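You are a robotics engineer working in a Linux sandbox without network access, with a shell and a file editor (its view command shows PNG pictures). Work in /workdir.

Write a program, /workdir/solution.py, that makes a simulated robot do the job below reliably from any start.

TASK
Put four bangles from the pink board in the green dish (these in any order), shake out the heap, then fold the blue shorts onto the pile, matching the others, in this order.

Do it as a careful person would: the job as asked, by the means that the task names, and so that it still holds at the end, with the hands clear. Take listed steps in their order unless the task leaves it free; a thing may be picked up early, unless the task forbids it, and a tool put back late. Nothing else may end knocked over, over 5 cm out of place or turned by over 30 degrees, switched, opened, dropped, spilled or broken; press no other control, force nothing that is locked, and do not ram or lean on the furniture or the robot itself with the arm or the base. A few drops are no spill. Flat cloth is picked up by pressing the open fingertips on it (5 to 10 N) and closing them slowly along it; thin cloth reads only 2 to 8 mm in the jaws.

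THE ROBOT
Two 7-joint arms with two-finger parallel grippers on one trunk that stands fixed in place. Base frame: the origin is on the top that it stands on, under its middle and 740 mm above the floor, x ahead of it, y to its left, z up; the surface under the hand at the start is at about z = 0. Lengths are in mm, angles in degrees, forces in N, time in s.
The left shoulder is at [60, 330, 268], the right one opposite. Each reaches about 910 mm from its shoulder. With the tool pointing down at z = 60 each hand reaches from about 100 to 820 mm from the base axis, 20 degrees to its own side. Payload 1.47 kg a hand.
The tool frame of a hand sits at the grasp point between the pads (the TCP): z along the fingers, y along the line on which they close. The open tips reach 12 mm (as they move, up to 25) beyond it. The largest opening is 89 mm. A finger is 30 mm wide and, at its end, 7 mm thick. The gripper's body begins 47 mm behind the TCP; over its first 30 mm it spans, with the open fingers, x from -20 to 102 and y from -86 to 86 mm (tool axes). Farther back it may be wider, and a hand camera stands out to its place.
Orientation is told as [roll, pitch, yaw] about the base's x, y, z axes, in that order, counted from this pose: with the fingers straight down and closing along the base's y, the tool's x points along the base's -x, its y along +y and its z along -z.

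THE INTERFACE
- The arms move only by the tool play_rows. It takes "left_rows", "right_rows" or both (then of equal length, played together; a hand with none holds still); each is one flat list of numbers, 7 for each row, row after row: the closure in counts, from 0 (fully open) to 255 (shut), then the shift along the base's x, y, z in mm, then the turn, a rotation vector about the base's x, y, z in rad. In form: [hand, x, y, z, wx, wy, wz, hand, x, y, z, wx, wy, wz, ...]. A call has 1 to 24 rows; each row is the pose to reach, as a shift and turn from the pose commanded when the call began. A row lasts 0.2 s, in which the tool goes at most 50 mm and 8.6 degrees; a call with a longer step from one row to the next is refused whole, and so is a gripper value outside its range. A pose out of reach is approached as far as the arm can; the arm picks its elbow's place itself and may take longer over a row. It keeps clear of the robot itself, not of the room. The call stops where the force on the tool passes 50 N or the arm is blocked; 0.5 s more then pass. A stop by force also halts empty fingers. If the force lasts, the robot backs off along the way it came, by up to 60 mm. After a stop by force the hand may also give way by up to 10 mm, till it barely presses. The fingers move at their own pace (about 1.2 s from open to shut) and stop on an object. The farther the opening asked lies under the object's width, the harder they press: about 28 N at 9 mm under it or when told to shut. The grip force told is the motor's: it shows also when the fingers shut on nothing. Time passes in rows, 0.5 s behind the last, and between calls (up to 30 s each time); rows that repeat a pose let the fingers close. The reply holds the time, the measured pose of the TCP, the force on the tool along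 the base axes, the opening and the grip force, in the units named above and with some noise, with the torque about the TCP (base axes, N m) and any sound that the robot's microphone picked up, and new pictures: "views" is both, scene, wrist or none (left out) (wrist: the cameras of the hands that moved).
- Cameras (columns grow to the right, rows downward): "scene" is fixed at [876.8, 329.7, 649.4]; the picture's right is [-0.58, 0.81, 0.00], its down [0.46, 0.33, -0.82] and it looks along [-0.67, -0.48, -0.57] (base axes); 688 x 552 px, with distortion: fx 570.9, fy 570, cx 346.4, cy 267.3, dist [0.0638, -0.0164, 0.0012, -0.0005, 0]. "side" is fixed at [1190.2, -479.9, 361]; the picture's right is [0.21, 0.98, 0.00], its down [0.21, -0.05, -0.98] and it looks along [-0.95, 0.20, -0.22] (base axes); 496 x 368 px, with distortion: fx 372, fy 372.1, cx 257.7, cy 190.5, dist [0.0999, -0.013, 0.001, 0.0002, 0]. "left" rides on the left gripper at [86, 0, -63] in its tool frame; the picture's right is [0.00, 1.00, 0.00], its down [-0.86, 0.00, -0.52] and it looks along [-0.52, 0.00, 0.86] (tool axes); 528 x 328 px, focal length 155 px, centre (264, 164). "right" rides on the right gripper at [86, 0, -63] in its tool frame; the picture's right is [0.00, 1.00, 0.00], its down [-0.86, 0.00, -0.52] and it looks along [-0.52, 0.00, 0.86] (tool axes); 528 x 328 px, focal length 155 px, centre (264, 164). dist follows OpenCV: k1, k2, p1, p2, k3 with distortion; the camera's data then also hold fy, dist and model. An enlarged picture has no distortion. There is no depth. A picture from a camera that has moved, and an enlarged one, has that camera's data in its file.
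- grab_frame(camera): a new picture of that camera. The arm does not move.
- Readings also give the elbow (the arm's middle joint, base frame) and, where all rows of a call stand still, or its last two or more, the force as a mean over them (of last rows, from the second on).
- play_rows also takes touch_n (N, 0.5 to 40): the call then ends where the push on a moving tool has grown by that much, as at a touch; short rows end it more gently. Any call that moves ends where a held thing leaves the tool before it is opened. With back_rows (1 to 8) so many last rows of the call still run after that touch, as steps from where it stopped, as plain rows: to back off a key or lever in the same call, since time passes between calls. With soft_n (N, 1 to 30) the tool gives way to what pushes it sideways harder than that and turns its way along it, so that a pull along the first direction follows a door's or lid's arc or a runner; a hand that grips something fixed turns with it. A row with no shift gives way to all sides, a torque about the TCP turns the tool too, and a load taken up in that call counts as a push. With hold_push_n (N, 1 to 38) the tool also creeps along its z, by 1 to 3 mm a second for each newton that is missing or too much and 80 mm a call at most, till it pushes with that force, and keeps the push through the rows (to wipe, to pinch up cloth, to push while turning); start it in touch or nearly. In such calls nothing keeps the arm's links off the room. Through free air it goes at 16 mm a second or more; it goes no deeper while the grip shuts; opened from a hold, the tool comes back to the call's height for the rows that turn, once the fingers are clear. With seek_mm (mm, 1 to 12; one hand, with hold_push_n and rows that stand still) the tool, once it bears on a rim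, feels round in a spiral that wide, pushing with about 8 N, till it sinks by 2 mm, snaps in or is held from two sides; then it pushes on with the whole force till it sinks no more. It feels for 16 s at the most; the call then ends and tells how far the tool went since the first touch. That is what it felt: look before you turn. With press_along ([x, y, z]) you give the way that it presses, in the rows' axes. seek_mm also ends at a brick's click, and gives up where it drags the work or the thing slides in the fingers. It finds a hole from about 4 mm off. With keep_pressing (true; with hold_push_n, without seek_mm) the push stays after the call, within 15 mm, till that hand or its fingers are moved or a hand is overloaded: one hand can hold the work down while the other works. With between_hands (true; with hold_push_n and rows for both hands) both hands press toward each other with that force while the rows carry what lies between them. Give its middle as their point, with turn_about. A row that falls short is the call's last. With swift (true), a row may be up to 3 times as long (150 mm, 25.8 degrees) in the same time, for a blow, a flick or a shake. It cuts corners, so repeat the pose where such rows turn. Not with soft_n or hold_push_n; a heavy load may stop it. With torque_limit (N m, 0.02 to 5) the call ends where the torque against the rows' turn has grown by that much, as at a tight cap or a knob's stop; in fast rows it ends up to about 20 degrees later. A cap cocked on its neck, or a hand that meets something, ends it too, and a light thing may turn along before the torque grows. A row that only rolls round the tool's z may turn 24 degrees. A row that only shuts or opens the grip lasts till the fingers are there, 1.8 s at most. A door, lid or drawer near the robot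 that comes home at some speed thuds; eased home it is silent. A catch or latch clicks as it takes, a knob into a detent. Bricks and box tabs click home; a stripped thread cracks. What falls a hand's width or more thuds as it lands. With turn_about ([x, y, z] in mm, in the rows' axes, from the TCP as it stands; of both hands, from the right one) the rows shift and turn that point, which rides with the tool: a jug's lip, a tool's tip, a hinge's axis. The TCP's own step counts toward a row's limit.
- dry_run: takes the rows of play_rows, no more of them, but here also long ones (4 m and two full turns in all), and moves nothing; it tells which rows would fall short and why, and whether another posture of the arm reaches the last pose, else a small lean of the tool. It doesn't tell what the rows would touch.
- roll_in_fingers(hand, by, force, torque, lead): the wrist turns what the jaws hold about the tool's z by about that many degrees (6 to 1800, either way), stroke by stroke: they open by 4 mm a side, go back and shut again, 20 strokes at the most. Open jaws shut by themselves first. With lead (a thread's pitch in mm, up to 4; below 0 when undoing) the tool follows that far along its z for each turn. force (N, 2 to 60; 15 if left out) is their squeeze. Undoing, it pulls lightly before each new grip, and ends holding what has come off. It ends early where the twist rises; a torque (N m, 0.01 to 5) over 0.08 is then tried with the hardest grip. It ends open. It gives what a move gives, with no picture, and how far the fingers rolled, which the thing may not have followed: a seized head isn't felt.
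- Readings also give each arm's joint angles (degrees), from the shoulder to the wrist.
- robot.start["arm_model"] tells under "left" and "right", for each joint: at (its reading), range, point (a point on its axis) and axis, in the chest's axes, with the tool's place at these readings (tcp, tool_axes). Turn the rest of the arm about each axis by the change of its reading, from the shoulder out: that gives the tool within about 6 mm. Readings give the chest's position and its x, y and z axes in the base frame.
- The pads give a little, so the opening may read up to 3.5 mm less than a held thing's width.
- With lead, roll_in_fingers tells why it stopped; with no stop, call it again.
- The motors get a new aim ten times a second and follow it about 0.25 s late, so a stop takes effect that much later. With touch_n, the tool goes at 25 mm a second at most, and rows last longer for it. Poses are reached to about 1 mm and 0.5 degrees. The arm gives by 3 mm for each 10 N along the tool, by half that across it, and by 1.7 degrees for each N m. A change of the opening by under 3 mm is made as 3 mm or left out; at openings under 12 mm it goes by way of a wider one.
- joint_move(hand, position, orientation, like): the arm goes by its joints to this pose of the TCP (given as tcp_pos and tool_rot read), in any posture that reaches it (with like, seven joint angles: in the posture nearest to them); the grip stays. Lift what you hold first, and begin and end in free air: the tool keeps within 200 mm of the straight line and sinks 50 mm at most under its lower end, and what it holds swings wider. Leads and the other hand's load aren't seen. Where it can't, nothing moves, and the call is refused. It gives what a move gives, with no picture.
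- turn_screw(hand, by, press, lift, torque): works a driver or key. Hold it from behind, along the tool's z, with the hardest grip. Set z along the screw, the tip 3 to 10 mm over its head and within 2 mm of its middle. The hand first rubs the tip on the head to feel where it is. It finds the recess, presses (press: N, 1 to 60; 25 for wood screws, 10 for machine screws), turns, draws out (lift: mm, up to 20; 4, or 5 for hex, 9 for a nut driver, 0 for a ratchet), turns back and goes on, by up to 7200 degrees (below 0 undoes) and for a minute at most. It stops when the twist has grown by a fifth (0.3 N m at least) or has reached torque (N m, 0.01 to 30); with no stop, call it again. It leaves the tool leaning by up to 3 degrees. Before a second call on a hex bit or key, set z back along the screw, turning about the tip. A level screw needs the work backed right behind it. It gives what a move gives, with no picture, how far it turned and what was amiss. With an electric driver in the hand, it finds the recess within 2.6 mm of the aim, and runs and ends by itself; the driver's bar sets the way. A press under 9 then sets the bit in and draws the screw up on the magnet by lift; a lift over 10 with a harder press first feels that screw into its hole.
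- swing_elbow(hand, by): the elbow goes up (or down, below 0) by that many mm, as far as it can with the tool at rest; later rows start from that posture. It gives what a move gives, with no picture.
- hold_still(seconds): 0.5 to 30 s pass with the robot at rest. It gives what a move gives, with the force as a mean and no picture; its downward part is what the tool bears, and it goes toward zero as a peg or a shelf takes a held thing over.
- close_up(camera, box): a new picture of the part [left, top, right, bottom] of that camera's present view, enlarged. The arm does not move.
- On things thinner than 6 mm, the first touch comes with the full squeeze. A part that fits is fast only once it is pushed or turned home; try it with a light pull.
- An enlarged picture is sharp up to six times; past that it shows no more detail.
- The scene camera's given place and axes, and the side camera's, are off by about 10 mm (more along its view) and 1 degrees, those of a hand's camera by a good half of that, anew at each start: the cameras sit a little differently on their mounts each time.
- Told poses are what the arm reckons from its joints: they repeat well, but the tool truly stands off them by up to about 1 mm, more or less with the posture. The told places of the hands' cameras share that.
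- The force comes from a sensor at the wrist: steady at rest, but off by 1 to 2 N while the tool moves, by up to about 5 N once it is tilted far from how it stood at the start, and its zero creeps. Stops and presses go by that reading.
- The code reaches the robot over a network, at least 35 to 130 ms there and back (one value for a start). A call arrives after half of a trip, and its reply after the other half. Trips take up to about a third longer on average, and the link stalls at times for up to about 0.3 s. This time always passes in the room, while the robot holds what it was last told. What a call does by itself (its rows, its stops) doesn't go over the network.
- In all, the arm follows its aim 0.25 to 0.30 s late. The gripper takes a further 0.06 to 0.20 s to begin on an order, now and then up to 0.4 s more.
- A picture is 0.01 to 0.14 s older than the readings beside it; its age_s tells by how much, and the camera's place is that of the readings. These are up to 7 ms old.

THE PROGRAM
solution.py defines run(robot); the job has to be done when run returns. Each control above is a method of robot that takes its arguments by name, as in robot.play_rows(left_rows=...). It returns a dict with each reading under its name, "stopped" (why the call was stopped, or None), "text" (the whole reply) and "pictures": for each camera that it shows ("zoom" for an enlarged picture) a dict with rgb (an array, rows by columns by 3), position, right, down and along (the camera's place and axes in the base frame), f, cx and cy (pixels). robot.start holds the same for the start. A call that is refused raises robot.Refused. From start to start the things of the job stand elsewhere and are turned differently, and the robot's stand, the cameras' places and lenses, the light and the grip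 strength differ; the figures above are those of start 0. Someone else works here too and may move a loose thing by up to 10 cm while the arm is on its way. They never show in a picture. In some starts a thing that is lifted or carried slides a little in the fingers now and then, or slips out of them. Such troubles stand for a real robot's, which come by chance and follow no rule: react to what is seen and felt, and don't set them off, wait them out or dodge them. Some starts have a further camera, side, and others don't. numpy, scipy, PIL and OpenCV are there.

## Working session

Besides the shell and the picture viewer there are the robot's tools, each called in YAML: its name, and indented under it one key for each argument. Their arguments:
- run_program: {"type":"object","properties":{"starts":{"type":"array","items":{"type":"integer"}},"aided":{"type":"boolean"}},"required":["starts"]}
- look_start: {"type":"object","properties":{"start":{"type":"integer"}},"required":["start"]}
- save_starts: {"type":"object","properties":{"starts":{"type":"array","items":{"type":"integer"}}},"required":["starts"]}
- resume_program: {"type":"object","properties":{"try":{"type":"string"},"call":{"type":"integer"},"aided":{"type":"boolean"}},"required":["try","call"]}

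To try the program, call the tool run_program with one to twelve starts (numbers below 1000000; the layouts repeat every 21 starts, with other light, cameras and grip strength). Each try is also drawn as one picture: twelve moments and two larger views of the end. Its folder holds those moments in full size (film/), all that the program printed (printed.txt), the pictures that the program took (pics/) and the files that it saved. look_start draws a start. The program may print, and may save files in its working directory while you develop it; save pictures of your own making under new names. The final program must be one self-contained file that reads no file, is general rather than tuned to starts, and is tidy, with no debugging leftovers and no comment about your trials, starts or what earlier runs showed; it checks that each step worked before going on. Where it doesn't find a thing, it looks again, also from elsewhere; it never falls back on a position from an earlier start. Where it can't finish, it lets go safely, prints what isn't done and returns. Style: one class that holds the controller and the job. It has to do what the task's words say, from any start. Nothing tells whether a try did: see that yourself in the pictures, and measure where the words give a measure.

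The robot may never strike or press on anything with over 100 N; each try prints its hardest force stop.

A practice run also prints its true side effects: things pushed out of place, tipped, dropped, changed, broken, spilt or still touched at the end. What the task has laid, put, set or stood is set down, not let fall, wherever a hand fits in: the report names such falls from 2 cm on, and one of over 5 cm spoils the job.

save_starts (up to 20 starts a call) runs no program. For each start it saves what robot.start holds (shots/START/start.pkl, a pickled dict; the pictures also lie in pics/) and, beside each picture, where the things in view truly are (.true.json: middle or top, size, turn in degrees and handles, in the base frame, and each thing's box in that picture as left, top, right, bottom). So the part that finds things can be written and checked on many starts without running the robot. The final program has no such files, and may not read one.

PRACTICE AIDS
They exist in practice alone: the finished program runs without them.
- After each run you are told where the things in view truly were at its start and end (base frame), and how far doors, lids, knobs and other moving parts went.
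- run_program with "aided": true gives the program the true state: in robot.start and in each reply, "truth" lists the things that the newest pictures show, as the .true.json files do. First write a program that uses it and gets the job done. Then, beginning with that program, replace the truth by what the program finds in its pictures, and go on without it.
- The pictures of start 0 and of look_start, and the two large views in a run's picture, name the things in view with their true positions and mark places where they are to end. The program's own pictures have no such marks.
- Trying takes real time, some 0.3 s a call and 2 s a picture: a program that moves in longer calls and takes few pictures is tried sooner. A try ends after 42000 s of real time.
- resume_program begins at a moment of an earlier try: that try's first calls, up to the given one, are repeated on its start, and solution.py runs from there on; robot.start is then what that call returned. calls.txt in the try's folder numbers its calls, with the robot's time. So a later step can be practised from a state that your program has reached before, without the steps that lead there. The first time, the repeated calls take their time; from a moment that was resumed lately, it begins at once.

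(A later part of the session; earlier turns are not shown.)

run_program:
  starts: [0,1,2,3,4,5,6,7,8,9,10,11]
  aided: true

```text
start 0: the program ran to its end; ended at 934 s after 763 calls; force stops 0; side effects: none; picture: runs/071_start0/film.png
truly, at the start (base frame, mm): bangle middle [531.0, -172.0, 14.0], turned 71.0 degrees; keep dish top [488.0, 99.0, 10.0], turned 86.0 degrees; bangle middle [431.0, -35.0, 15.0], turned -94.0 degrees; bangle middle [530.0, -62.0, 15.0], turned 27.0 degrees; bangle middle [430.0, -318.0, 9.0], turned 39.0 degrees; blue denim shorts middle [187.0, -687.0, 33.0], its own corners (two of the hem, then the upper outer ends) [[115.0, -749.0, 1.0], [232.0, -732.0, 1.0], [238.0, -666.0, 3.0], [64.0, -624.0, 6.0]], the middle of its top edge [225.0, -589.0, 1.0], 24% lying open; folded cream shorts middle [245.0, 32.0, 34.0], turned 88.0 degrees; pink board middle [330.0, 19.0, 3.0], turned 86.0 degrees; folded black shorts middle [253.0, 29.0, 15.0], turned 85.0 degrees; green dish middle [488.0, 99.0, 19.0], turned 86.0 degrees
truly, at the end (base frame, mm): bangle middle [522.0, 131.0, 19.0], turned -137.0 degrees; keep dish top [488.0, 99.0, 10.0], turned 86.0 degrees; bangle middle [459.0, 135.0, 19.0], turned 29.0 degrees; bangle middle [517.0, 68.0, 19.0], turned 70.0 degrees; bangle middle [455.0, 72.0, 19.0], turned 39.0 degrees; blue denim shorts middle [235.0, -584.0, 20.0], its own corners (two of the hem, then the upper outer ends) [[-2.0, -786.0, 8.0], [318.0, -622.0, 2.0], [293.0, -373.0, 29.0], [354.0, -607.0, 10.0]], the middle of its top edge [399.0, -481.0, 5.0], 39% lying open; yellow small plug middle [341.0, 345.0, 6.0], turned 90.0 degrees; yellow wide plug middle [340.0, 405.0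, 6.0], turned 90.0 degrees; yellow lead middle [459.0, 375.0, 2.0]
truly, parts that move: pink mailer front wall turns from 90 (shut) to 0 (open) degrees: 0 at the start, 0 to 0 on the way, 0 at the end; pink mailer left front ear turns from 90 (shut) to 0 (open) degrees: -0 at the start, -0 to -0 on the way, -0 at the end; pink mailer right front ear turns from 90 (shut) to 0 (open) degrees: -0 at the start, -0 to -0 on the way, -0 at the end; pink mailer left inner wall turns from 90 (shut) to 0 (open) degrees: 0 at the start, 0 to 0 on the way, 0 at the end; pink mailer left wall top turns from 90 (shut) to 0 (open) degrees: 0 at the start, 0 to 0 on the way, 0 at the end

start 1: the program ran to its end; ended at 370 s after 251 calls; force stops 0; side effects: none; picture: runs/071_start1/film.png
truly, at the start (base frame, mm): bangle middle [553.0, -103.0, 13.0], turned 87.0 degrees; keep dish top [471.0, 159.0, 10.0], turned 89.0 degrees; bangle middle [424.0, -61.0, 15.0], turned -91.0 degrees; bangle middle [507.0, 18.0, 15.0], turned -91.0 degrees; bangle middle [421.0, 22.0, 15.0], turned -91.0 degrees; blue denim shorts middle [241.0, -706.0, 33.0], its own corners (two of the hem, then the upper outer ends) [[173.0, -774.0, 1.0], [288.0, -748.0, 1.0], [290.0, -682.0, 3.0], [114.0, -652.0, 6.0]], the middle of its top edge [272.0, -606.0, 1.0], 24% lying open; folded cream shorts middle [232.0, 80.0, 34.0], turned 90.0 degrees; folded black shorts middle [242.0, 81.0, 15.0], turned 88.0 degrees; pink board middle [318.0, 71.0, 3.0], turned 89.0 degrees; green dish middle [471.0, 159.0, 19.0], turned 89.0 degrees
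truly, at the end (base frame, mm): bangle middle [503.0, 188.0, 19.0], turned -88.0 degrees; keep dish top [471.0, 159.0, 10.0], turned 89.0 degrees; bangle middle [441.0, 189.0, 19.0], turned -99.0 degrees; bangle middle [503.0, 126.0, 19.0], turned -52.0 degrees; bangle middle [439.0, 128.0, 19.0], turned 82.0 degrees; blue denim shorts middle [237.0, 71.0, 59.0], its own corners (two of the hem, then the upper outer ends) [[164.0, 240.0, 53.0], [189.0, 181.0, 45.0], [119.0, 126.0, 85.0], [96.0, 109.0, 56.0]], the middle of its top edge [106.0, -43.0, 58.0], 28% lying open; folded cream shorts middle [232.0, 80.0, 34.0], turned 90.0 degrees; folded black shorts middle [242.0, 81.0, 15.0], turned 88.0 degrees; yellow small plug middle [341.0, 395.0, 6.0], turned 90.0 degrees; yellow wide plug middle [340.0, 455.0, 6.0], turned 90.0 degrees; pink board middle [318.0, 71.0, 3.0], turned 89.0 degrees; yellow lead middle [459.0, 425.0, 2.0]; white small plug middle [339.0, 509.0, 6.0], turned 90.0 degrees; green dish middle [471.0, 159.0, 19.0], turned 89.0 degrees; white wide plug middle [340.0, 569.0, 6.0], turned 90.0 degrees
truly, parts that move: pink mailer front wall turns from 90 (shut) to 0 (open) degrees: 0 at the start, 0 to 0 on the way, 0 at the end; pink mailer right front ear turns from 90 (shut) to 0 (open) degrees: -0 at the start, -0 to -0 on the way, -0 at the end; pink mailer left front ear turns from 90 (shut) to 0 (open) degrees: -0 at the start, -0 to -0 on the way, -0 at the end; pink mailer left outer wall turns from 90 (shut) to 0 (open) degrees: 0 at the start, 0 to 0 on the way, 0 at the end; pink mailer left inner wall turns from 90 (shut) to 0 (open) degrees: 0 at the start, 0 to 0 on the way, 0 at the end; pink mailer left wall top turns from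 90 (shut) to 0 (open) degrees: 0 at the start, 0 to 0 on the way, 0 at the end; pink mailer right outer wall turns from 90 (shut) to 0 (open) degrees: 0 at the start, 0 to 0 on the way, 0 at the end; pink mailer right wall top turns from 90 (shut) to 0 (open) degrees: 0 at the start, 0 to 0 on the way, 0 at the end

start 2: the program ran to its end; ended at 409 s after 280 calls; force stops 0; side effects: none; picture: runs/071_start2/film.png
truly, at the start (base frame, mm): bangle middle [571.0, -136.0, 15.0], turned -28.0 degrees; keep dish top [486.0, -1.0, 10.0], turned 91.0 degrees; bangle middle [531.0, -223.0, 15.0], turned -89.0 degrees; bangle middle [472.0, -364.0, 9.0], turned -30.0 degrees; bangle middle [439.0, -139.0, 15.0], turned -89.0 degrees; blue denim shorts middle [248.0, -807.0, 33.0], its own corners (two of the hem, then the upper outer ends) [[186.0, -879.0, 1.0], [300.0, -845.0, 1.0], [296.0, -778.0, 3.0], [117.0, -763.0, 6.0]], the middle of its top edge [272.0, -704.0, 1.0], 24% lying open; green dish middle [486.0, -1.0, 19.0], turned 91.0 degrees; pink board middle [335.0, -92.0, 3.0], turned 91.0 degrees; folded cream shorts middle [249.0, -86.0, 34.0], turned 92.0 degrees; folded black shorts middle [259.0, -83.0, 15.0], turned 89.0 degrees
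truly, at the end (base frame, mm): bangle middle [455.0, -32.0, 19.0], turned -95.0 degrees; keep dish top [486.0, -1.0, 10.0], turned 91.0 degrees; bangle middle [517.0, 31.0, 19.0], turned 8.0 degrees; bangle middle [454.0, 30.0, 19.0], turned -84.0 degrees; bangle middle [517.0, -31.0, 19.0], turned -30.0 degrees; blue denim shorts middle [259.0, -94.0, 55.0], its own corners (two of the hem, then the upper outer ends) [[173.0, 52.0, 73.0], [189.0, 63.0, 43.0], [125.0, -29.0, 63.0], [117.0, -90.0, 57.0]], the middle of its top edge [137.0, -214.0, 59.0], 30% lying open; folded cream shorts middle [250.0, -86.0, 34.0], turned 92.0 degrees; folded black shorts middle [259.0, -83.0, 15.0], turned 89.0 degrees; yellow wide plug middle [340.0, 355.0, 6.0], turned 90.0 degrees; yellow small plug middle [341.0, 295.0, 6.0], turned 90.0 degrees; white small plug middle [339.0, 409.0, 6.0], turned 90.0 degrees; white wide plug middle [340.0, 469.0, 6.0], turned 90.0 degrees; yellow lead middle [459.0, 325.0, 2.0]; pink board middle [335.0, -93.0, 3.0], turned 91.0 degrees; white lead middle [460.0, 439.0, 2.0]
truly, parts that move: pink mailer left front ear turns from 90 (shut) to 0 (open) degrees: -0 at the start, -0 to -0 on the way, -0 at the end; pink mailer front wall turns from 90 (shut) to 0 (open) degrees: 0 at the start, 0 to 0 on the way, 0 at the end; pink mailer right front ear turns from 90 (shut) to 0 (open) degrees: -0 at the start, -0 to -0 on the way, -0 at the end

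start 3: the program ran to its end; ended at 374 s after 253 calls; force stops 0; side effects: none; picture: runs/071_start3/film.png
truly, at the start (base frame, mm): bangle middle [527.0, -122.0, 15.0], turned 119.0 degrees; keep dish top [482.0, 121.0, 10.0], turned 87.0 degrees; bangle middle [543.0, -23.0, 15.0], turned 15.0 degrees; bangle middle [427.0, -14.0, 15.0], turned -93.0 degrees; bangle middle [426.0, -96.0, 15.0], turned -93.0 degrees; blue denim shorts middle [143.0, -727.0, 33.0], its own corners (two of the hem, then the upper outer ends) [[99.0, -812.0, 2.0], [201.0, -752.0, 1.0], [182.0, -689.0, 3.0], [5.0, -715.0, 6.0]], the middle of its top edge [142.0, -622.0, 1.0], 24% lying open; green dish middle [482.0, 121.0, 19.0], turned 87.0 degrees; pink board middle [326.0, 40.0, 3.0], turned 87.0 degrees; folded cream shorts middle [241.0, 52.0, 34.0], turned 88.0 degrees; folded black shorts middle [249.0, 50.0, 15.0], turned 85.0 degrees
truly, at the end (base frame, mm): bangle middle [516.0, 151.0, 19.0], turned 164.0 degrees; keep dish top [483.0, 121.0, 10.0], turned 87.0 degrees; bangle middle [454.0, 154.0, 19.0], turned 18.0 degrees; bangle middle [513.0, 89.0, 19.0], turned -54.0 degrees; bangle middle [450.0, 92.0, 19.0], turned 117.0 degrees; blue denim shorts middle [246.0, 36.0, 57.0], its own corners (two of the hem, then the upper outer ends) [[167.0, 194.0, 55.0], [205.0, 143.0, 45.0], [134.0, 97.0, 67.0], [106.0, 73.0, 65.0]], the middle of its top edge [117.0, -78.0, 76.0], 28% lying open; folded cream shorts middle [241.0, 52.0, 34.0], turned 88.0 degrees; folded black shorts middle [249.0, 50.0, 15.0], turned 85.0 degrees; yellow small plug middle [341.0, 395.0, 6.0], turned 90.0 degrees; yellow wide plug middle [340.0, 455.0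, 6.0], turned 90.0 degrees; pink board middle [326.0, 40.0, 3.0], turned 87.0 degrees; yellow lead middle [459.0, 425.0, 2.0]; white small plug middle [339.0, 509.0, 6.0], turned 90.0 degrees; white wide plug middle [340.0, 569.0, 6.0], turned 90.0 degrees; green dish middle [483.0, 121.0, 19.0], turned 87.0 degrees

start 4: the program ran to its end; ended at 407 s after 265 calls; force stops 0; side effects: none; picture: runs/071_start4/film.png
truly, at the start (base frame, mm): bangle middle [429.0, -249.0, 9.0], turned 140.0 degrees; keep dish top [464.0, 177.0, 10.0], turned 94.0 degrees; bangle middle [521.0, -43.0, 15.0], turned -86.0 degrees; bangle middle [425.0, 36.0, 15.0], turned -86.0 degrees; bangle middle [547.0, 45.0, 15.0], turned -112.0 degrees; blue denim shorts middle [115.0, -661.0, 33.0], its own corners (two of the hem, then the upper outer ends) [[43.0, -723.0, 1.0], [160.0, -706.0, 1.0], [166.0, -640.0, 3.0], [-8.0, -598.0, 6.0]], the middle of its top edge [153.0, -563.0, 1.0], 24% lying open; folded cream shorts middle [232.0, 79.0, 34.0], turned 95.0 degrees; folded black shorts middle [241.0, 85.0, 15.0], turned 92.0 degrees; pink board middle [318.0, 77.0, 3.0], turned 94.0 degrees; green dish middle [464.0, 177.0, 19.0], turned 94.0 degrees
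truly, at the end (base frame, mm): bangle middle [496.0, 211.0, 19.0], turned -134.0 degrees; keep dish top [464.0, 177.0, 10.0], turned 94.0 degrees; bangle middle [432.0, 207.0, 19.0], turned -111.0 degrees; bangle middle [499.0, 151.0, 19.0], turned -81.0 degrees; bangle middle [437.0, 146.0, 19.0], turned 144.0 degrees; blue denim shorts middle [243.0, 64.0, 58.0], its own corners (two of the hem, then the upper outer ends) [[142.0, 155.0, 65.0], [177.0, 206.0, 47.0], [118.0, 90.0, 76.0], [103.0, 88.0, 55.0]], the middle of its top edge [118.0, -64.0, 63.0], 29% lying open; folded cream shorts middle [232.0, 79.0, 34.0], turned 95.0 degrees; folded black shorts middle [241.0, 85.0, 15.0], turned 92.0 degrees; yellow small plug middle [341.0, 395.0, 6.0], turned 90.0 degrees; yellow wide plug middle [340.0, 455.0, 6.0], turned 90.0 degrees; pink board middle [318.0, 77.0, 3.0], turned 94.0 degrees; yellow lead middle [459.0, 425.0, 2.0]; white small plug middle [339.0, 509.0, 6.0], turned 90.0 degrees; green dish middle [464.0, 177.0, 19.0], turned 94.0 degrees; white wide plug middle [340.0, 569.0, 6.0], turned 90.0 degrees
truly, parts that move: pink mailer front wall turns from 90 (shut) to 0 (open) degrees: 0 at the start, 0 to 0 on the way, 0 at the end; pink mailer right front ear turns from 90 (shut) to 0 (open) degrees: -0 at the start, -0 to -0 on the way, -0 at the end; pink mailer left front ear turns from 90 (shut) to 0 (open) degrees: -0 at the start, -0 to -0 on the way, -0 at the end; pink mailer right outer wall turns from 90 (shut) to 0 (open) degrees: 0 at the start, 0 to 0 on the way, 0 at the end; pink mailer left inner wall turns from 90 (shut) to 0 (open) degrees: 0 at the start, 0 to 0 on the way, 0 at the end; pink mailer left wall top turns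 from 90 (shut) to 0 (open) degrees: 0 at the start, 0 to 0 on the way, 0 at the end; pink mailer left outer wall turns from 90 (shut) to 0 (open) degrees: 0 at the start, 0 to 0 on the way, 0 at the end; pink mailer right wall top turns from 90 (shut) to 0 (open) degrees: 0 at the start, 0 to 0 on the way, 0 at the end

start 5: the program ran to its end; ended at 929 s after 734 calls; force stops 0; side effects: none; picture: runs/071_start5/film.png
truly, at the start (base frame, mm): bangle middle [516.0, 38.0, 15.0], turned -89.0 degrees; keep dish top [477.0, 178.0, 10.0], turned 91.0 degrees; bangle middle [522.0, -45.0, 15.0], turned -89.0 degrees; bangle middle [401.0, -269.0, 9.0], turned 169.0 degrees; bangle middle [430.0, 39.0, 15.0], turned -89.0 degrees; blue denim shorts middle [173.0, -789.0, 27.0], its own corners (two of the hem, then the upper outer ends) [[86.0, -826.0, -1.0], [205.0, -830.0, -14.0], [229.0, -781.0, 3.0], [72.0, -692.0, 6.0]], the middle of its top edge [237.0, -703.0, 1.0], 23% lying open; folded cream shorts middle [240.0, 92.0, 34.0], turned 92.0 degrees; pink board middle [326.0, 86.0, 3.0], turned 91.0 degrees; folded black shorts middle [249.0, 95.0, 15.0], turned 89.0 degrees; green dish middle [477.0, 178.0, 19.0], turned 91.0 degrees
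truly, at the end (base frame, mm): bangle middle [509.0, 209.0, 19.0], turned -89.0 degrees; keep dish top [477.0, 178.0, 10.0], turned 91.0 degrees; bangle middle [445.0, 209.0, 19.0], turned -84.0 degrees; bangle middle [508.0, 148.0, 19.0], turned -88.0 degrees; bangle middle [446.0, 147.0, 19.0], turned 168.0 degrees; blue denim shorts middle [207.0, -637.0, 23.0], its own corners (two of the hem, then the upper outer ends) [[397.0, -669.0, 13.0], [452.0, -465.0, 15.0], [189.0, -632.0, 1.0], [-40.0, -741.0, 12.0]], the middle of its top edge [45.0, -695.0, 2.0], 43% lying open; yellow small plug middle [341.0, 395.0, 6.0], turned 90.0 degrees; yellow wide plug middle [340.0, 455.0, 6.0], turned 90.0 degrees; yellow lead middle [459.0, 425.0, 2.0]; white small plug middle [339.0, 509.0, 6.0], turned 90.0 degrees; green dish middle [477.0, 178.0, 19.0], turned 91.0 degrees; folded cream shorts middle [240.0, 92.0, 34.0], turned 92.0 degrees; pink board middle [326.0, 86.0, 3.0], turned 91.0 degrees
truly, parts that move: pink mailer front wall turns from 90 (shut) to 0 (open) degrees: 0 at the start, 0 to 0 on the way, 0 at the end; pink mailer right front ear turns from 90 (shut) to 0 (open) degrees: -0 at the start, -0 to -0 on the way, -0 at the end; pink mailer left front ear turns from 90 (shut) to 0 (open) degrees: -0 at the start, -0 to -0 on the way, -0 at the end; pink mailer left inner wall turns from 90 (shut) to 0 (open) degrees: 0 at the start, 0 to 0 on the way, 0 at the end; pink mailer left wall top turns from 90 (shut) to 0 (open) degrees: 0 at the start, 0 to 0 on the way, 0 at the end; pink mailer left outer wall turns from 90 (shut) to 0 (open) degrees: 0 at the start, 0 to 0 on the way, 0 at the end

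start 6: the program ran to its end; ended at 965 s after 881 calls; force stops 0; side effects: none; picture: runs/071_start6/film.png
truly, at the start (base frame, mm): bangle middle [564.0, 55.0, 15.0], turned 175.0 degrees; keep dish top [479.0, 171.0, 10.0], turned 93.0 degrees; bangle middle [533.0, -49.0, 15.0], turned -87.0 degrees; bangle middle [414.0, -273.0, 9.0], turned -2.0 degrees; bangle middle [438.0, 31.0, 15.0], turned -87.0 degrees; blue denim shorts middle [98.0, -720.0, 33.0], its own corners (two of the hem, then the upper outer ends) [[54.0, -805.0, 1.0], [156.0, -746.0, 1.0], [138.0, -682.0, 3.0], [-40.0, -708.0, 6.0]], the middle of its top edge [97.0, -615.0, 1.0], 24% lying open; pink board middle [331.0, 74.0, 3.0], turned 93.0 degrees; green dish middle [479.0, 171.0, 19.0], turned 93.0 degrees; folded cream shorts middle [245.0, 77.0, 34.0], turned 94.0 degrees; folded black shorts middle [254.0, 83.0, 15.0], turned 91.0 degrees
truly, at the end (base frame, mm): bangle middle [509.0, 205.0, 19.0], turned 176.0 degrees; keep dish top [479.0, 171.0, 10.0], turned 93.0 degrees; bangle middle [446.0, 201.0, 19.0], turned -81.0 degrees; bangle middle [512.0, 142.0, 19.0], turned -89.0 degrees; bangle middle [450.0, 139.0, 19.0], turned 3.0 degrees; blue denim shorts middle [276.0, -541.0, 18.0], its own corners (two of the hem, then the upper outer ends) [[549.0, -475.0, 10.0], [3.0, -772.0, 2.0], [209.0, -547.0, 1.0], [364.0, -336.0, 5.0]], the middle of its top edge [276.0, -399.0, 4.0], 48% lying open; yellow small plug middle [341.0, 395.0, 6.0], turned 90.0 degrees; yellow wide plug middle [340.0, 455.0, 6.0], turned 90.0 degrees; yellow lead middle [459.0, 425.0, 2.0]; white small plug middle [339.0, 509.0, 6.0], turned 90.0 degrees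; green dish middle [479.0, 171.0, 19.0], turned 93.0 degrees; folded cream shorts middle [245.0, 77.0, 34.0], turned 94.0 degrees; white wide plug middle [340.0, 569.0, 6.0], turned 90.0 degrees
truly, parts that move: pink mailer front wall turns from 90 (shut) to 0 (open) degrees: 0 at the start, 0 to 0 on the way, 0 at the end; pink mailer right front ear turns from 90 (shut) to 0 (open) degrees: -0 at the start, -0 to -0 on the way, -0 at the end; pink mailer left front ear turns from 90 (shut) to 0 (open) degrees: -0 at the start, -0 to -0 on the way, -0 at the end; pink mailer left inner wall turns from 90 (shut) to 0 (open) degrees: 0 at the start, 0 to 0 on the way, 0 at the end; pink mailer left wall top turns from 90 (shut) to 0 (open) degrees: 0 at the start, 0 to 0 on the way, 0 at the end; pink mailer left outer wall turns from 90 (shut) to 0 (open) degrees: 0 at the start, 0 to 0 on the way, 0 at the end

start 7: the program ran to its end; ended at 988 s after 822 calls; force stops 0; side effects: none; picture: runs/071_start7/film.png
truly, at the start (base frame, mm): bangle middle [428.0, -74.0, 15.0], turned -92.0 degrees; keep dish top [480.0, 144.0, 10.0], turned 88.0 degrees; bangle middle [536.0, -79.0, 15.0], turned 91.0 degrees; bangle middle [427.0, 8.0, 15.0], turned -92.0 degrees; bangle middle [526.0, 16.0, 15.0], turned -70.0 degrees; blue denim shorts middle [166.0, -776.0, 30.0], its own corners (two of the hem, then the upper outer ends) [[79.0, -813.0, 2.0], [196.0, -830.0, -5.0], [221.0, -770.0, 3.0], [67.0, -679.0, 6.0]], the middle of its top edge [232.0, -693.0, 1.0], 24% lying open; green dish middle [480.0, 144.0, 19.0], turned 88.0 degrees; pink board middle [325.0, 60.0, 3.0], turned 88.0 degrees; folded cream shorts middle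 [240.0, 70.0, 34.0], turned 89.0 degrees; folded black shorts middle [249.0, 70.0, 15.0], turned 87.0 degrees
truly, at the end (base frame, mm): bangle middle [514.0, 172.0, 19.0], turned -71.0 degrees; keep dish top [480.0, 144.0, 10.0], turned 88.0 degrees; bangle middle [452.0, 176.0, 19.0], turned -107.0 degrees; bangle middle [512.0, 111.0, 19.0], turned -46.0 degrees; bangle middle [449.0, 114.0, 19.0], turned 89.0 degrees; blue denim shorts middle [256.0, -541.0, 19.0], its own corners (two of the hem, then the upper outer ends) [[383.0, -446.0, 2.0], [56.0, -738.0, 17.0], [310.0, -560.0, 2.0], [421.0, -385.0, 1.0]], the middle of its top edge [402.0, -546.0, 1.0], 40% lying open; yellow small plug middle [341.0, 395.0, 6.0], turned 90.0 degrees; yellow wide plug middle [340.0, 455.0, 6.0], turned 90.0 degrees; yellow lead middle [459.0, 425.0, 2.0]; white small plug middle [339.0, 509.0, 6.0], turned 90.0 degrees; green dish middle [480.0, 144.0, 19.0], turned 88.0 degrees; white wide plug middle [340.0, 569.0, 6.0], turned 90.0 degrees; folded cream shorts middle [240.0, 70.0, 34.0], turned 89.0 degrees
truly, parts that move: pink mailer front wall turns from 90 (shut) to 0 (open) degrees: 0 at the start, 0 to 0 on the way, 0 at the end; pink mailer left front ear turns from 90 (shut) to 0 (open) degrees: -0 at the start, -0 to -0 on the way, -0 at the end; pink mailer right front ear turns from 90 (shut) to 0 (open) degrees: -0 at the start, -0 to -0 on the way, -0 at the end

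start 8: the program ran to its end; ended at 720 s after 483 calls; force stops 0; side effects: none; picture: runs/071_start8/film.png
truly, at the start (base frame, mm): bangle middle [426.0, -56.0, 15.0], turned -84.0 degrees; keep dish top [459.0, 86.0, 10.0], turned 96.0 degrees; bangle middle [517.0, -38.0, 15.0], turned -74.0 degrees; bangle middle [544.0, -143.0, 15.0], turned 36.0 degrees; bangle middle [395.0, -342.0, 9.0], turned -135.0 degrees; blue denim shorts middle [107.0, -794.0, 33.0], its own corners (two of the hem, then the upper outer ends) [[29.0, -850.0, 1.0], [147.0, -843.0, 1.0], [159.0, -777.0, 3.0], [-11.0, -721.0, 6.0]], the middle of its top edge [153.0, -700.0, 1.0], 24% lying open; folded cream shorts middle [232.0, -22.0, 34.0], turned 98.0 degrees; folded black shorts middle [240.0, -19.0, 15.0], turned 95.0 degrees; pink board middle [318.0, -20.0, 3.0], turned 96.0 degrees; green dish middle [459.0, 86.0, 19.0], turned 96.0 degrees
truly, at the end (base frame, mm): bangle middle [487.0, 123.0, 19.0], turned -90.0 degrees; keep dish top [459.0, 86.0, 10.0], turned 96.0 degrees; bangle middle [425.0, 114.0, 19.0], turned -84.0 degrees; bangle middle [495.0, 60.0, 19.0], turned 39.0 degrees; bangle middle [433.0, 53.0, 19.0], turned -130.0 degrees; blue denim shorts middle [242.0, -28.0, 56.0], its own corners (two of the hem, then the upper outer ends) [[160.0, 135.0, 39.0], [148.0, 114.0, 62.0], [89.0, -27.0, 46.0], [104.0, 11.0, 69.0]], the middle of its top edge [127.0, -170.0, 83.0], 31% lying open; folded cream shorts middle [232.0, -22.0, 34.0], turned 98.0 degrees; folded black shorts middle [240.0, -19.0, 15.0], turned 95.0 degrees; yellow wide plug middle [340.0, 355.0, 6.0], turned 90.0 degrees; yellow small plug middle [341.0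, 295.0, 6.0], turned 90.0 degrees; white small plug middle [339.0, 409.0, 6.0], turned 90.0 degrees; pink board middle [318.0, -20.0, 3.0], turned 96.0 degrees; white wide plug middle [340.0, 469.0, 6.0], turned 90.0 degrees; yellow lead middle [459.0, 325.0, 2.0]; white lead middle [460.0, 439.0, 2.0]; wiring chart middle [93.0, 624.0, 172.0], turned 89.0 degrees

start 9: the program ran to its end; ended at 927 s after 732 calls; force stops 0; side effects: none; picture: runs/071_start9/film.png
truly, at the start (base frame, mm): bangle middle [518.0, -243.0, 9.0], turned 116.0 degrees; keep dish top [462.0, 159.0, 10.0], turned 94.0 degrees; bangle middle [425.0, 18.0, 15.0], turned -86.0 degrees; bangle middle [550.0, -99.0, 13.0], turned -110.0 degrees; bangle middle [511.0, 22.0, 15.0], turned -86.0 degrees; blue denim shorts middle [197.0, -739.0, 33.0], its own corners (two of the hem, then the upper outer ends) [[130.0, -808.0, 2.0], [245.0, -780.0, 1.0], [246.0, -714.0, 3.0], [69.0, -688.0, 6.0]], the middle of its top edge [226.0, -639.0, 1.0], 24% lying open; folded cream shorts middle [232.0, 58.0, 34.0], turned 96.0 degrees; folded black shorts middle [240.0, 63.0, 15.0], turned 93.0 degrees; pink board middle [318.0, 58.0, 3.0], turned 94.0 degrees; green dish middle [462.0, 159.0, 19.0], turned 94.0 degrees
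truly, at the end (base frame, mm): bangle middle [492.0, 194.0, 19.0], turned -100.0 degrees; keep dish top [462.0, 159.0, 10.0], turned 94.0 degrees; bangle middle [430.0, 189.0, 19.0], turned -85.0 degrees; bangle middle [497.0, 133.0, 19.0], turned -105.0 degrees; bangle middle [435.0, 127.0, 19.0], turned 116.0 degrees; blue denim shorts middle [147.0, -694.0, 24.0], its own corners (two of the hem, then the upper outer ends) [[-21.0, -755.0, 11.0], [236.0, -649.0, 2.0], [225.0, -621.0, 67.0], [-25.0, -754.0, 3.0]], the middle of its top edge [103.0, -665.0, 56.0], 33% lying open; yellow small plug middle [341.0, 395.0, 6.0], turned 90.0 degrees; yellow wide plug middle [340.0, 455.0, 6.0], turned 90.0 degrees; yellow lead middle [459.0, 425.0, 2.0]; white small plug middle [339.0, 509.0, 6.0], turned 90.0 degrees; green dish middle [462.0, 159.0, 19.0], turned 94.0 degrees; white wide plug middle [340.0, 569.0, 6.0], turned 90.0 degrees
truly, parts that move: pink mailer front wall turns from 90 (shut) to 0 (open) degrees: 0 at the start, 0 to 0 on the way, 0 at the end; pink mailer right front ear turns from 90 (shut) to 0 (open) degrees: -0 at the start, -0 to -0 on the way, -0 at the end; pink mailer left front ear turns from 90 (shut) to 0 (open) degrees: -0 at the start, -0 to -0 on the way, -0 at the end; pink mailer left inner wall turns from 90 (shut) to 0 (open) degrees: 0 at the start, 0 to 0 on the way, 0 at the end; pink mailer left outer wall turns from 90 (shut) to 0 (open) degrees: 0 at the start, 0 to 0 on the way, 0 at the end

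start 10: the program ran to its end; ended at 966 s after 840 calls; force stops 0; side effects: none; picture: runs/071_start10/film.png
truly, at the start (base frame, mm): bangle middle [412.0, -311.0, 9.0], turned -72.0 degrees; keep dish top [497.0, 123.0, 10.0], turned 89.0 degrees; bangle middle [447.0, -14.0, 15.0], turned -91.0 degrees; bangle middle [537.0, -101.0, 15.0], turned -91.0 degrees; bangle middle [546.0, -4.0, 15.0], turned 18.0 degrees; blue denim shorts middle [196.0, -817.0, 30.0], its own corners (two of the hem, then the upper outer ends) [[136.0, -885.0, -12.0], [248.0, -853.0, 1.0], [243.0, -786.0, 3.0], [64.0, -775.0, 6.0]], the middle of its top edge [218.0, -713.0, 1.0], 24% lying open; folded cream shorts middle [258.0, 44.0, 34.0], turned 90.0 degrees; folded black shorts middle [268.0, 45.0, 15.0], turned 88.0 degrees; pink board middle [344.0, 35.0, 3.0], turned 89.0 degrees; green dish middle [497.0, 123.0, 19.0], turned 89.0 degrees
truly, at the end (base frame, mm): bangle middle [531.0, 154.0, 19.0], turned 16.0 degrees; keep dish top [497.0, 123.0, 10.0], turned 89.0 degrees; bangle middle [467.0, 154.0, 19.0], turned -86.0 degrees; bangle middle [530.0, 91.0, 19.0], turned -88.0 degrees; bangle middle [466.0, 93.0, 19.0], turned -68.0 degrees; blue denim shorts middle [275.0, -303.0, 16.0], its own corners (two of the hem, then the upper outer ends) [[381.0, -558.0, 11.0], [407.0, -95.0, 29.0], [282.0, -90.0, 63.0], [411.0, -388.0, 8.0]], the middle of its top edge [351.0, -225.0, 16.0], 40% lying open; yellow small plug middle [341.0, 345.0, 6.0], turned 90.0 degrees; yellow wide plug middle [340.0, 405.0, 6.0], turned 90.0 degrees; white small plug middle [339.0, 459.0, 6.0], turned 90.0 degrees; yellow lead middle [459.0, 375.0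, 2.0]; white wide plug middle [340.0, 519.0, 6.0], turned 90.0 degrees; white lead middle [460.0, 489.0, 2.0]

start 11: the program ran to its end; ended at 1002 s after 913 calls; force stops 0; side effects: none; picture: runs/071_start11/film.png
truly, at the start (base frame, mm): bangle middle [462.0, -340.0, 9.0], turned 117.0 degrees; keep dish top [461.0, 50.0, 10.0], turned 93.0 degrees; bangle middle [547.0, -88.0, 15.0], turned -128.0 degrees; bangle middle [421.0, -91.0, 15.0], turned -87.0 degrees; bangle middle [550.0, -183.0, 15.0], turned -141.0 degrees; blue denim shorts middle [230.0, -821.0, 33.0], its own corners (two of the hem, then the upper outer ends) [[180.0, -903.0, 1.0], [286.0, -851.0, 1.0], [272.0, -786.0, 3.0], [93.0, -800.0, 6.0]], the middle of its top edge [236.0, -717.0, 1.0], 24% lying open; folded cream shorts middle [229.0, -47.0, 34.0], turned 95.0 degrees; pink board middle [315.0, -49.0, 3.0], turned 93.0 degrees; green dish middle [461.0, 50.0, 19.0], turned 93.0 degrees; folded black shorts middle [237.0, -41.0, 15.0], turned 92.0 degrees
truly, at the end (base frame, mm): bangle middle [491.0, 86.0, 19.0], turned -130.0 degrees; keep dish top [461.0, 50.0, 10.0], turned 93.0 degrees; bangle middle [430.0, 82.0, 19.0], turned -130.0 degrees; bangle middle [495.0, 23.0, 19.0], turned -138.0 degrees; bangle middle [432.0, 19.0, 19.0], turned 123.0 degrees; blue denim shorts middle [267.0, -554.0, 19.0], its own corners (two of the hem, then the upper outer ends) [[42.0, -761.0, 2.0], [348.0, -352.0, 4.0], [257.0, -368.0, 11.0], [287.0, -626.0, 13.0]], the middle of its top edge [336.0, -499.0, 3.0], 39% lying open; yellow wide plug middle [340.0, 355.0, 6.0], turned 90.0 degrees; yellow small plug middle [341.0, 295.0, 6.0],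 turned 90.0 degrees; white small plug middle [339.0, 409.0, 6.0], turned 90.0 degrees; white wide plug middle [340.0, 469.0, 6.0], turned 90.0 degrees; yellow lead middle [459.0, 325.0, 2.0]; white lead middle [460.0, 439.0, 2.0]; wiring chart middle [100.0, 610.0, 172.0], turned 90.0 degrees
truly, parts that move: pink mailer front wall turns from 90 (shut) to 0 (open) degrees: 0 at the start, 0 to 0 on the way, 0 at the end; pink mailer left front ear turns from 90 (shut) to 0 (open) degrees: -0 at the start, -0 to -0 on the way, -0 at the end; pink mailer right front ear turns from 90 (shut) to 0 (open) degrees: -0 at the start, -0 to -0 on the way, -0 at the end
```

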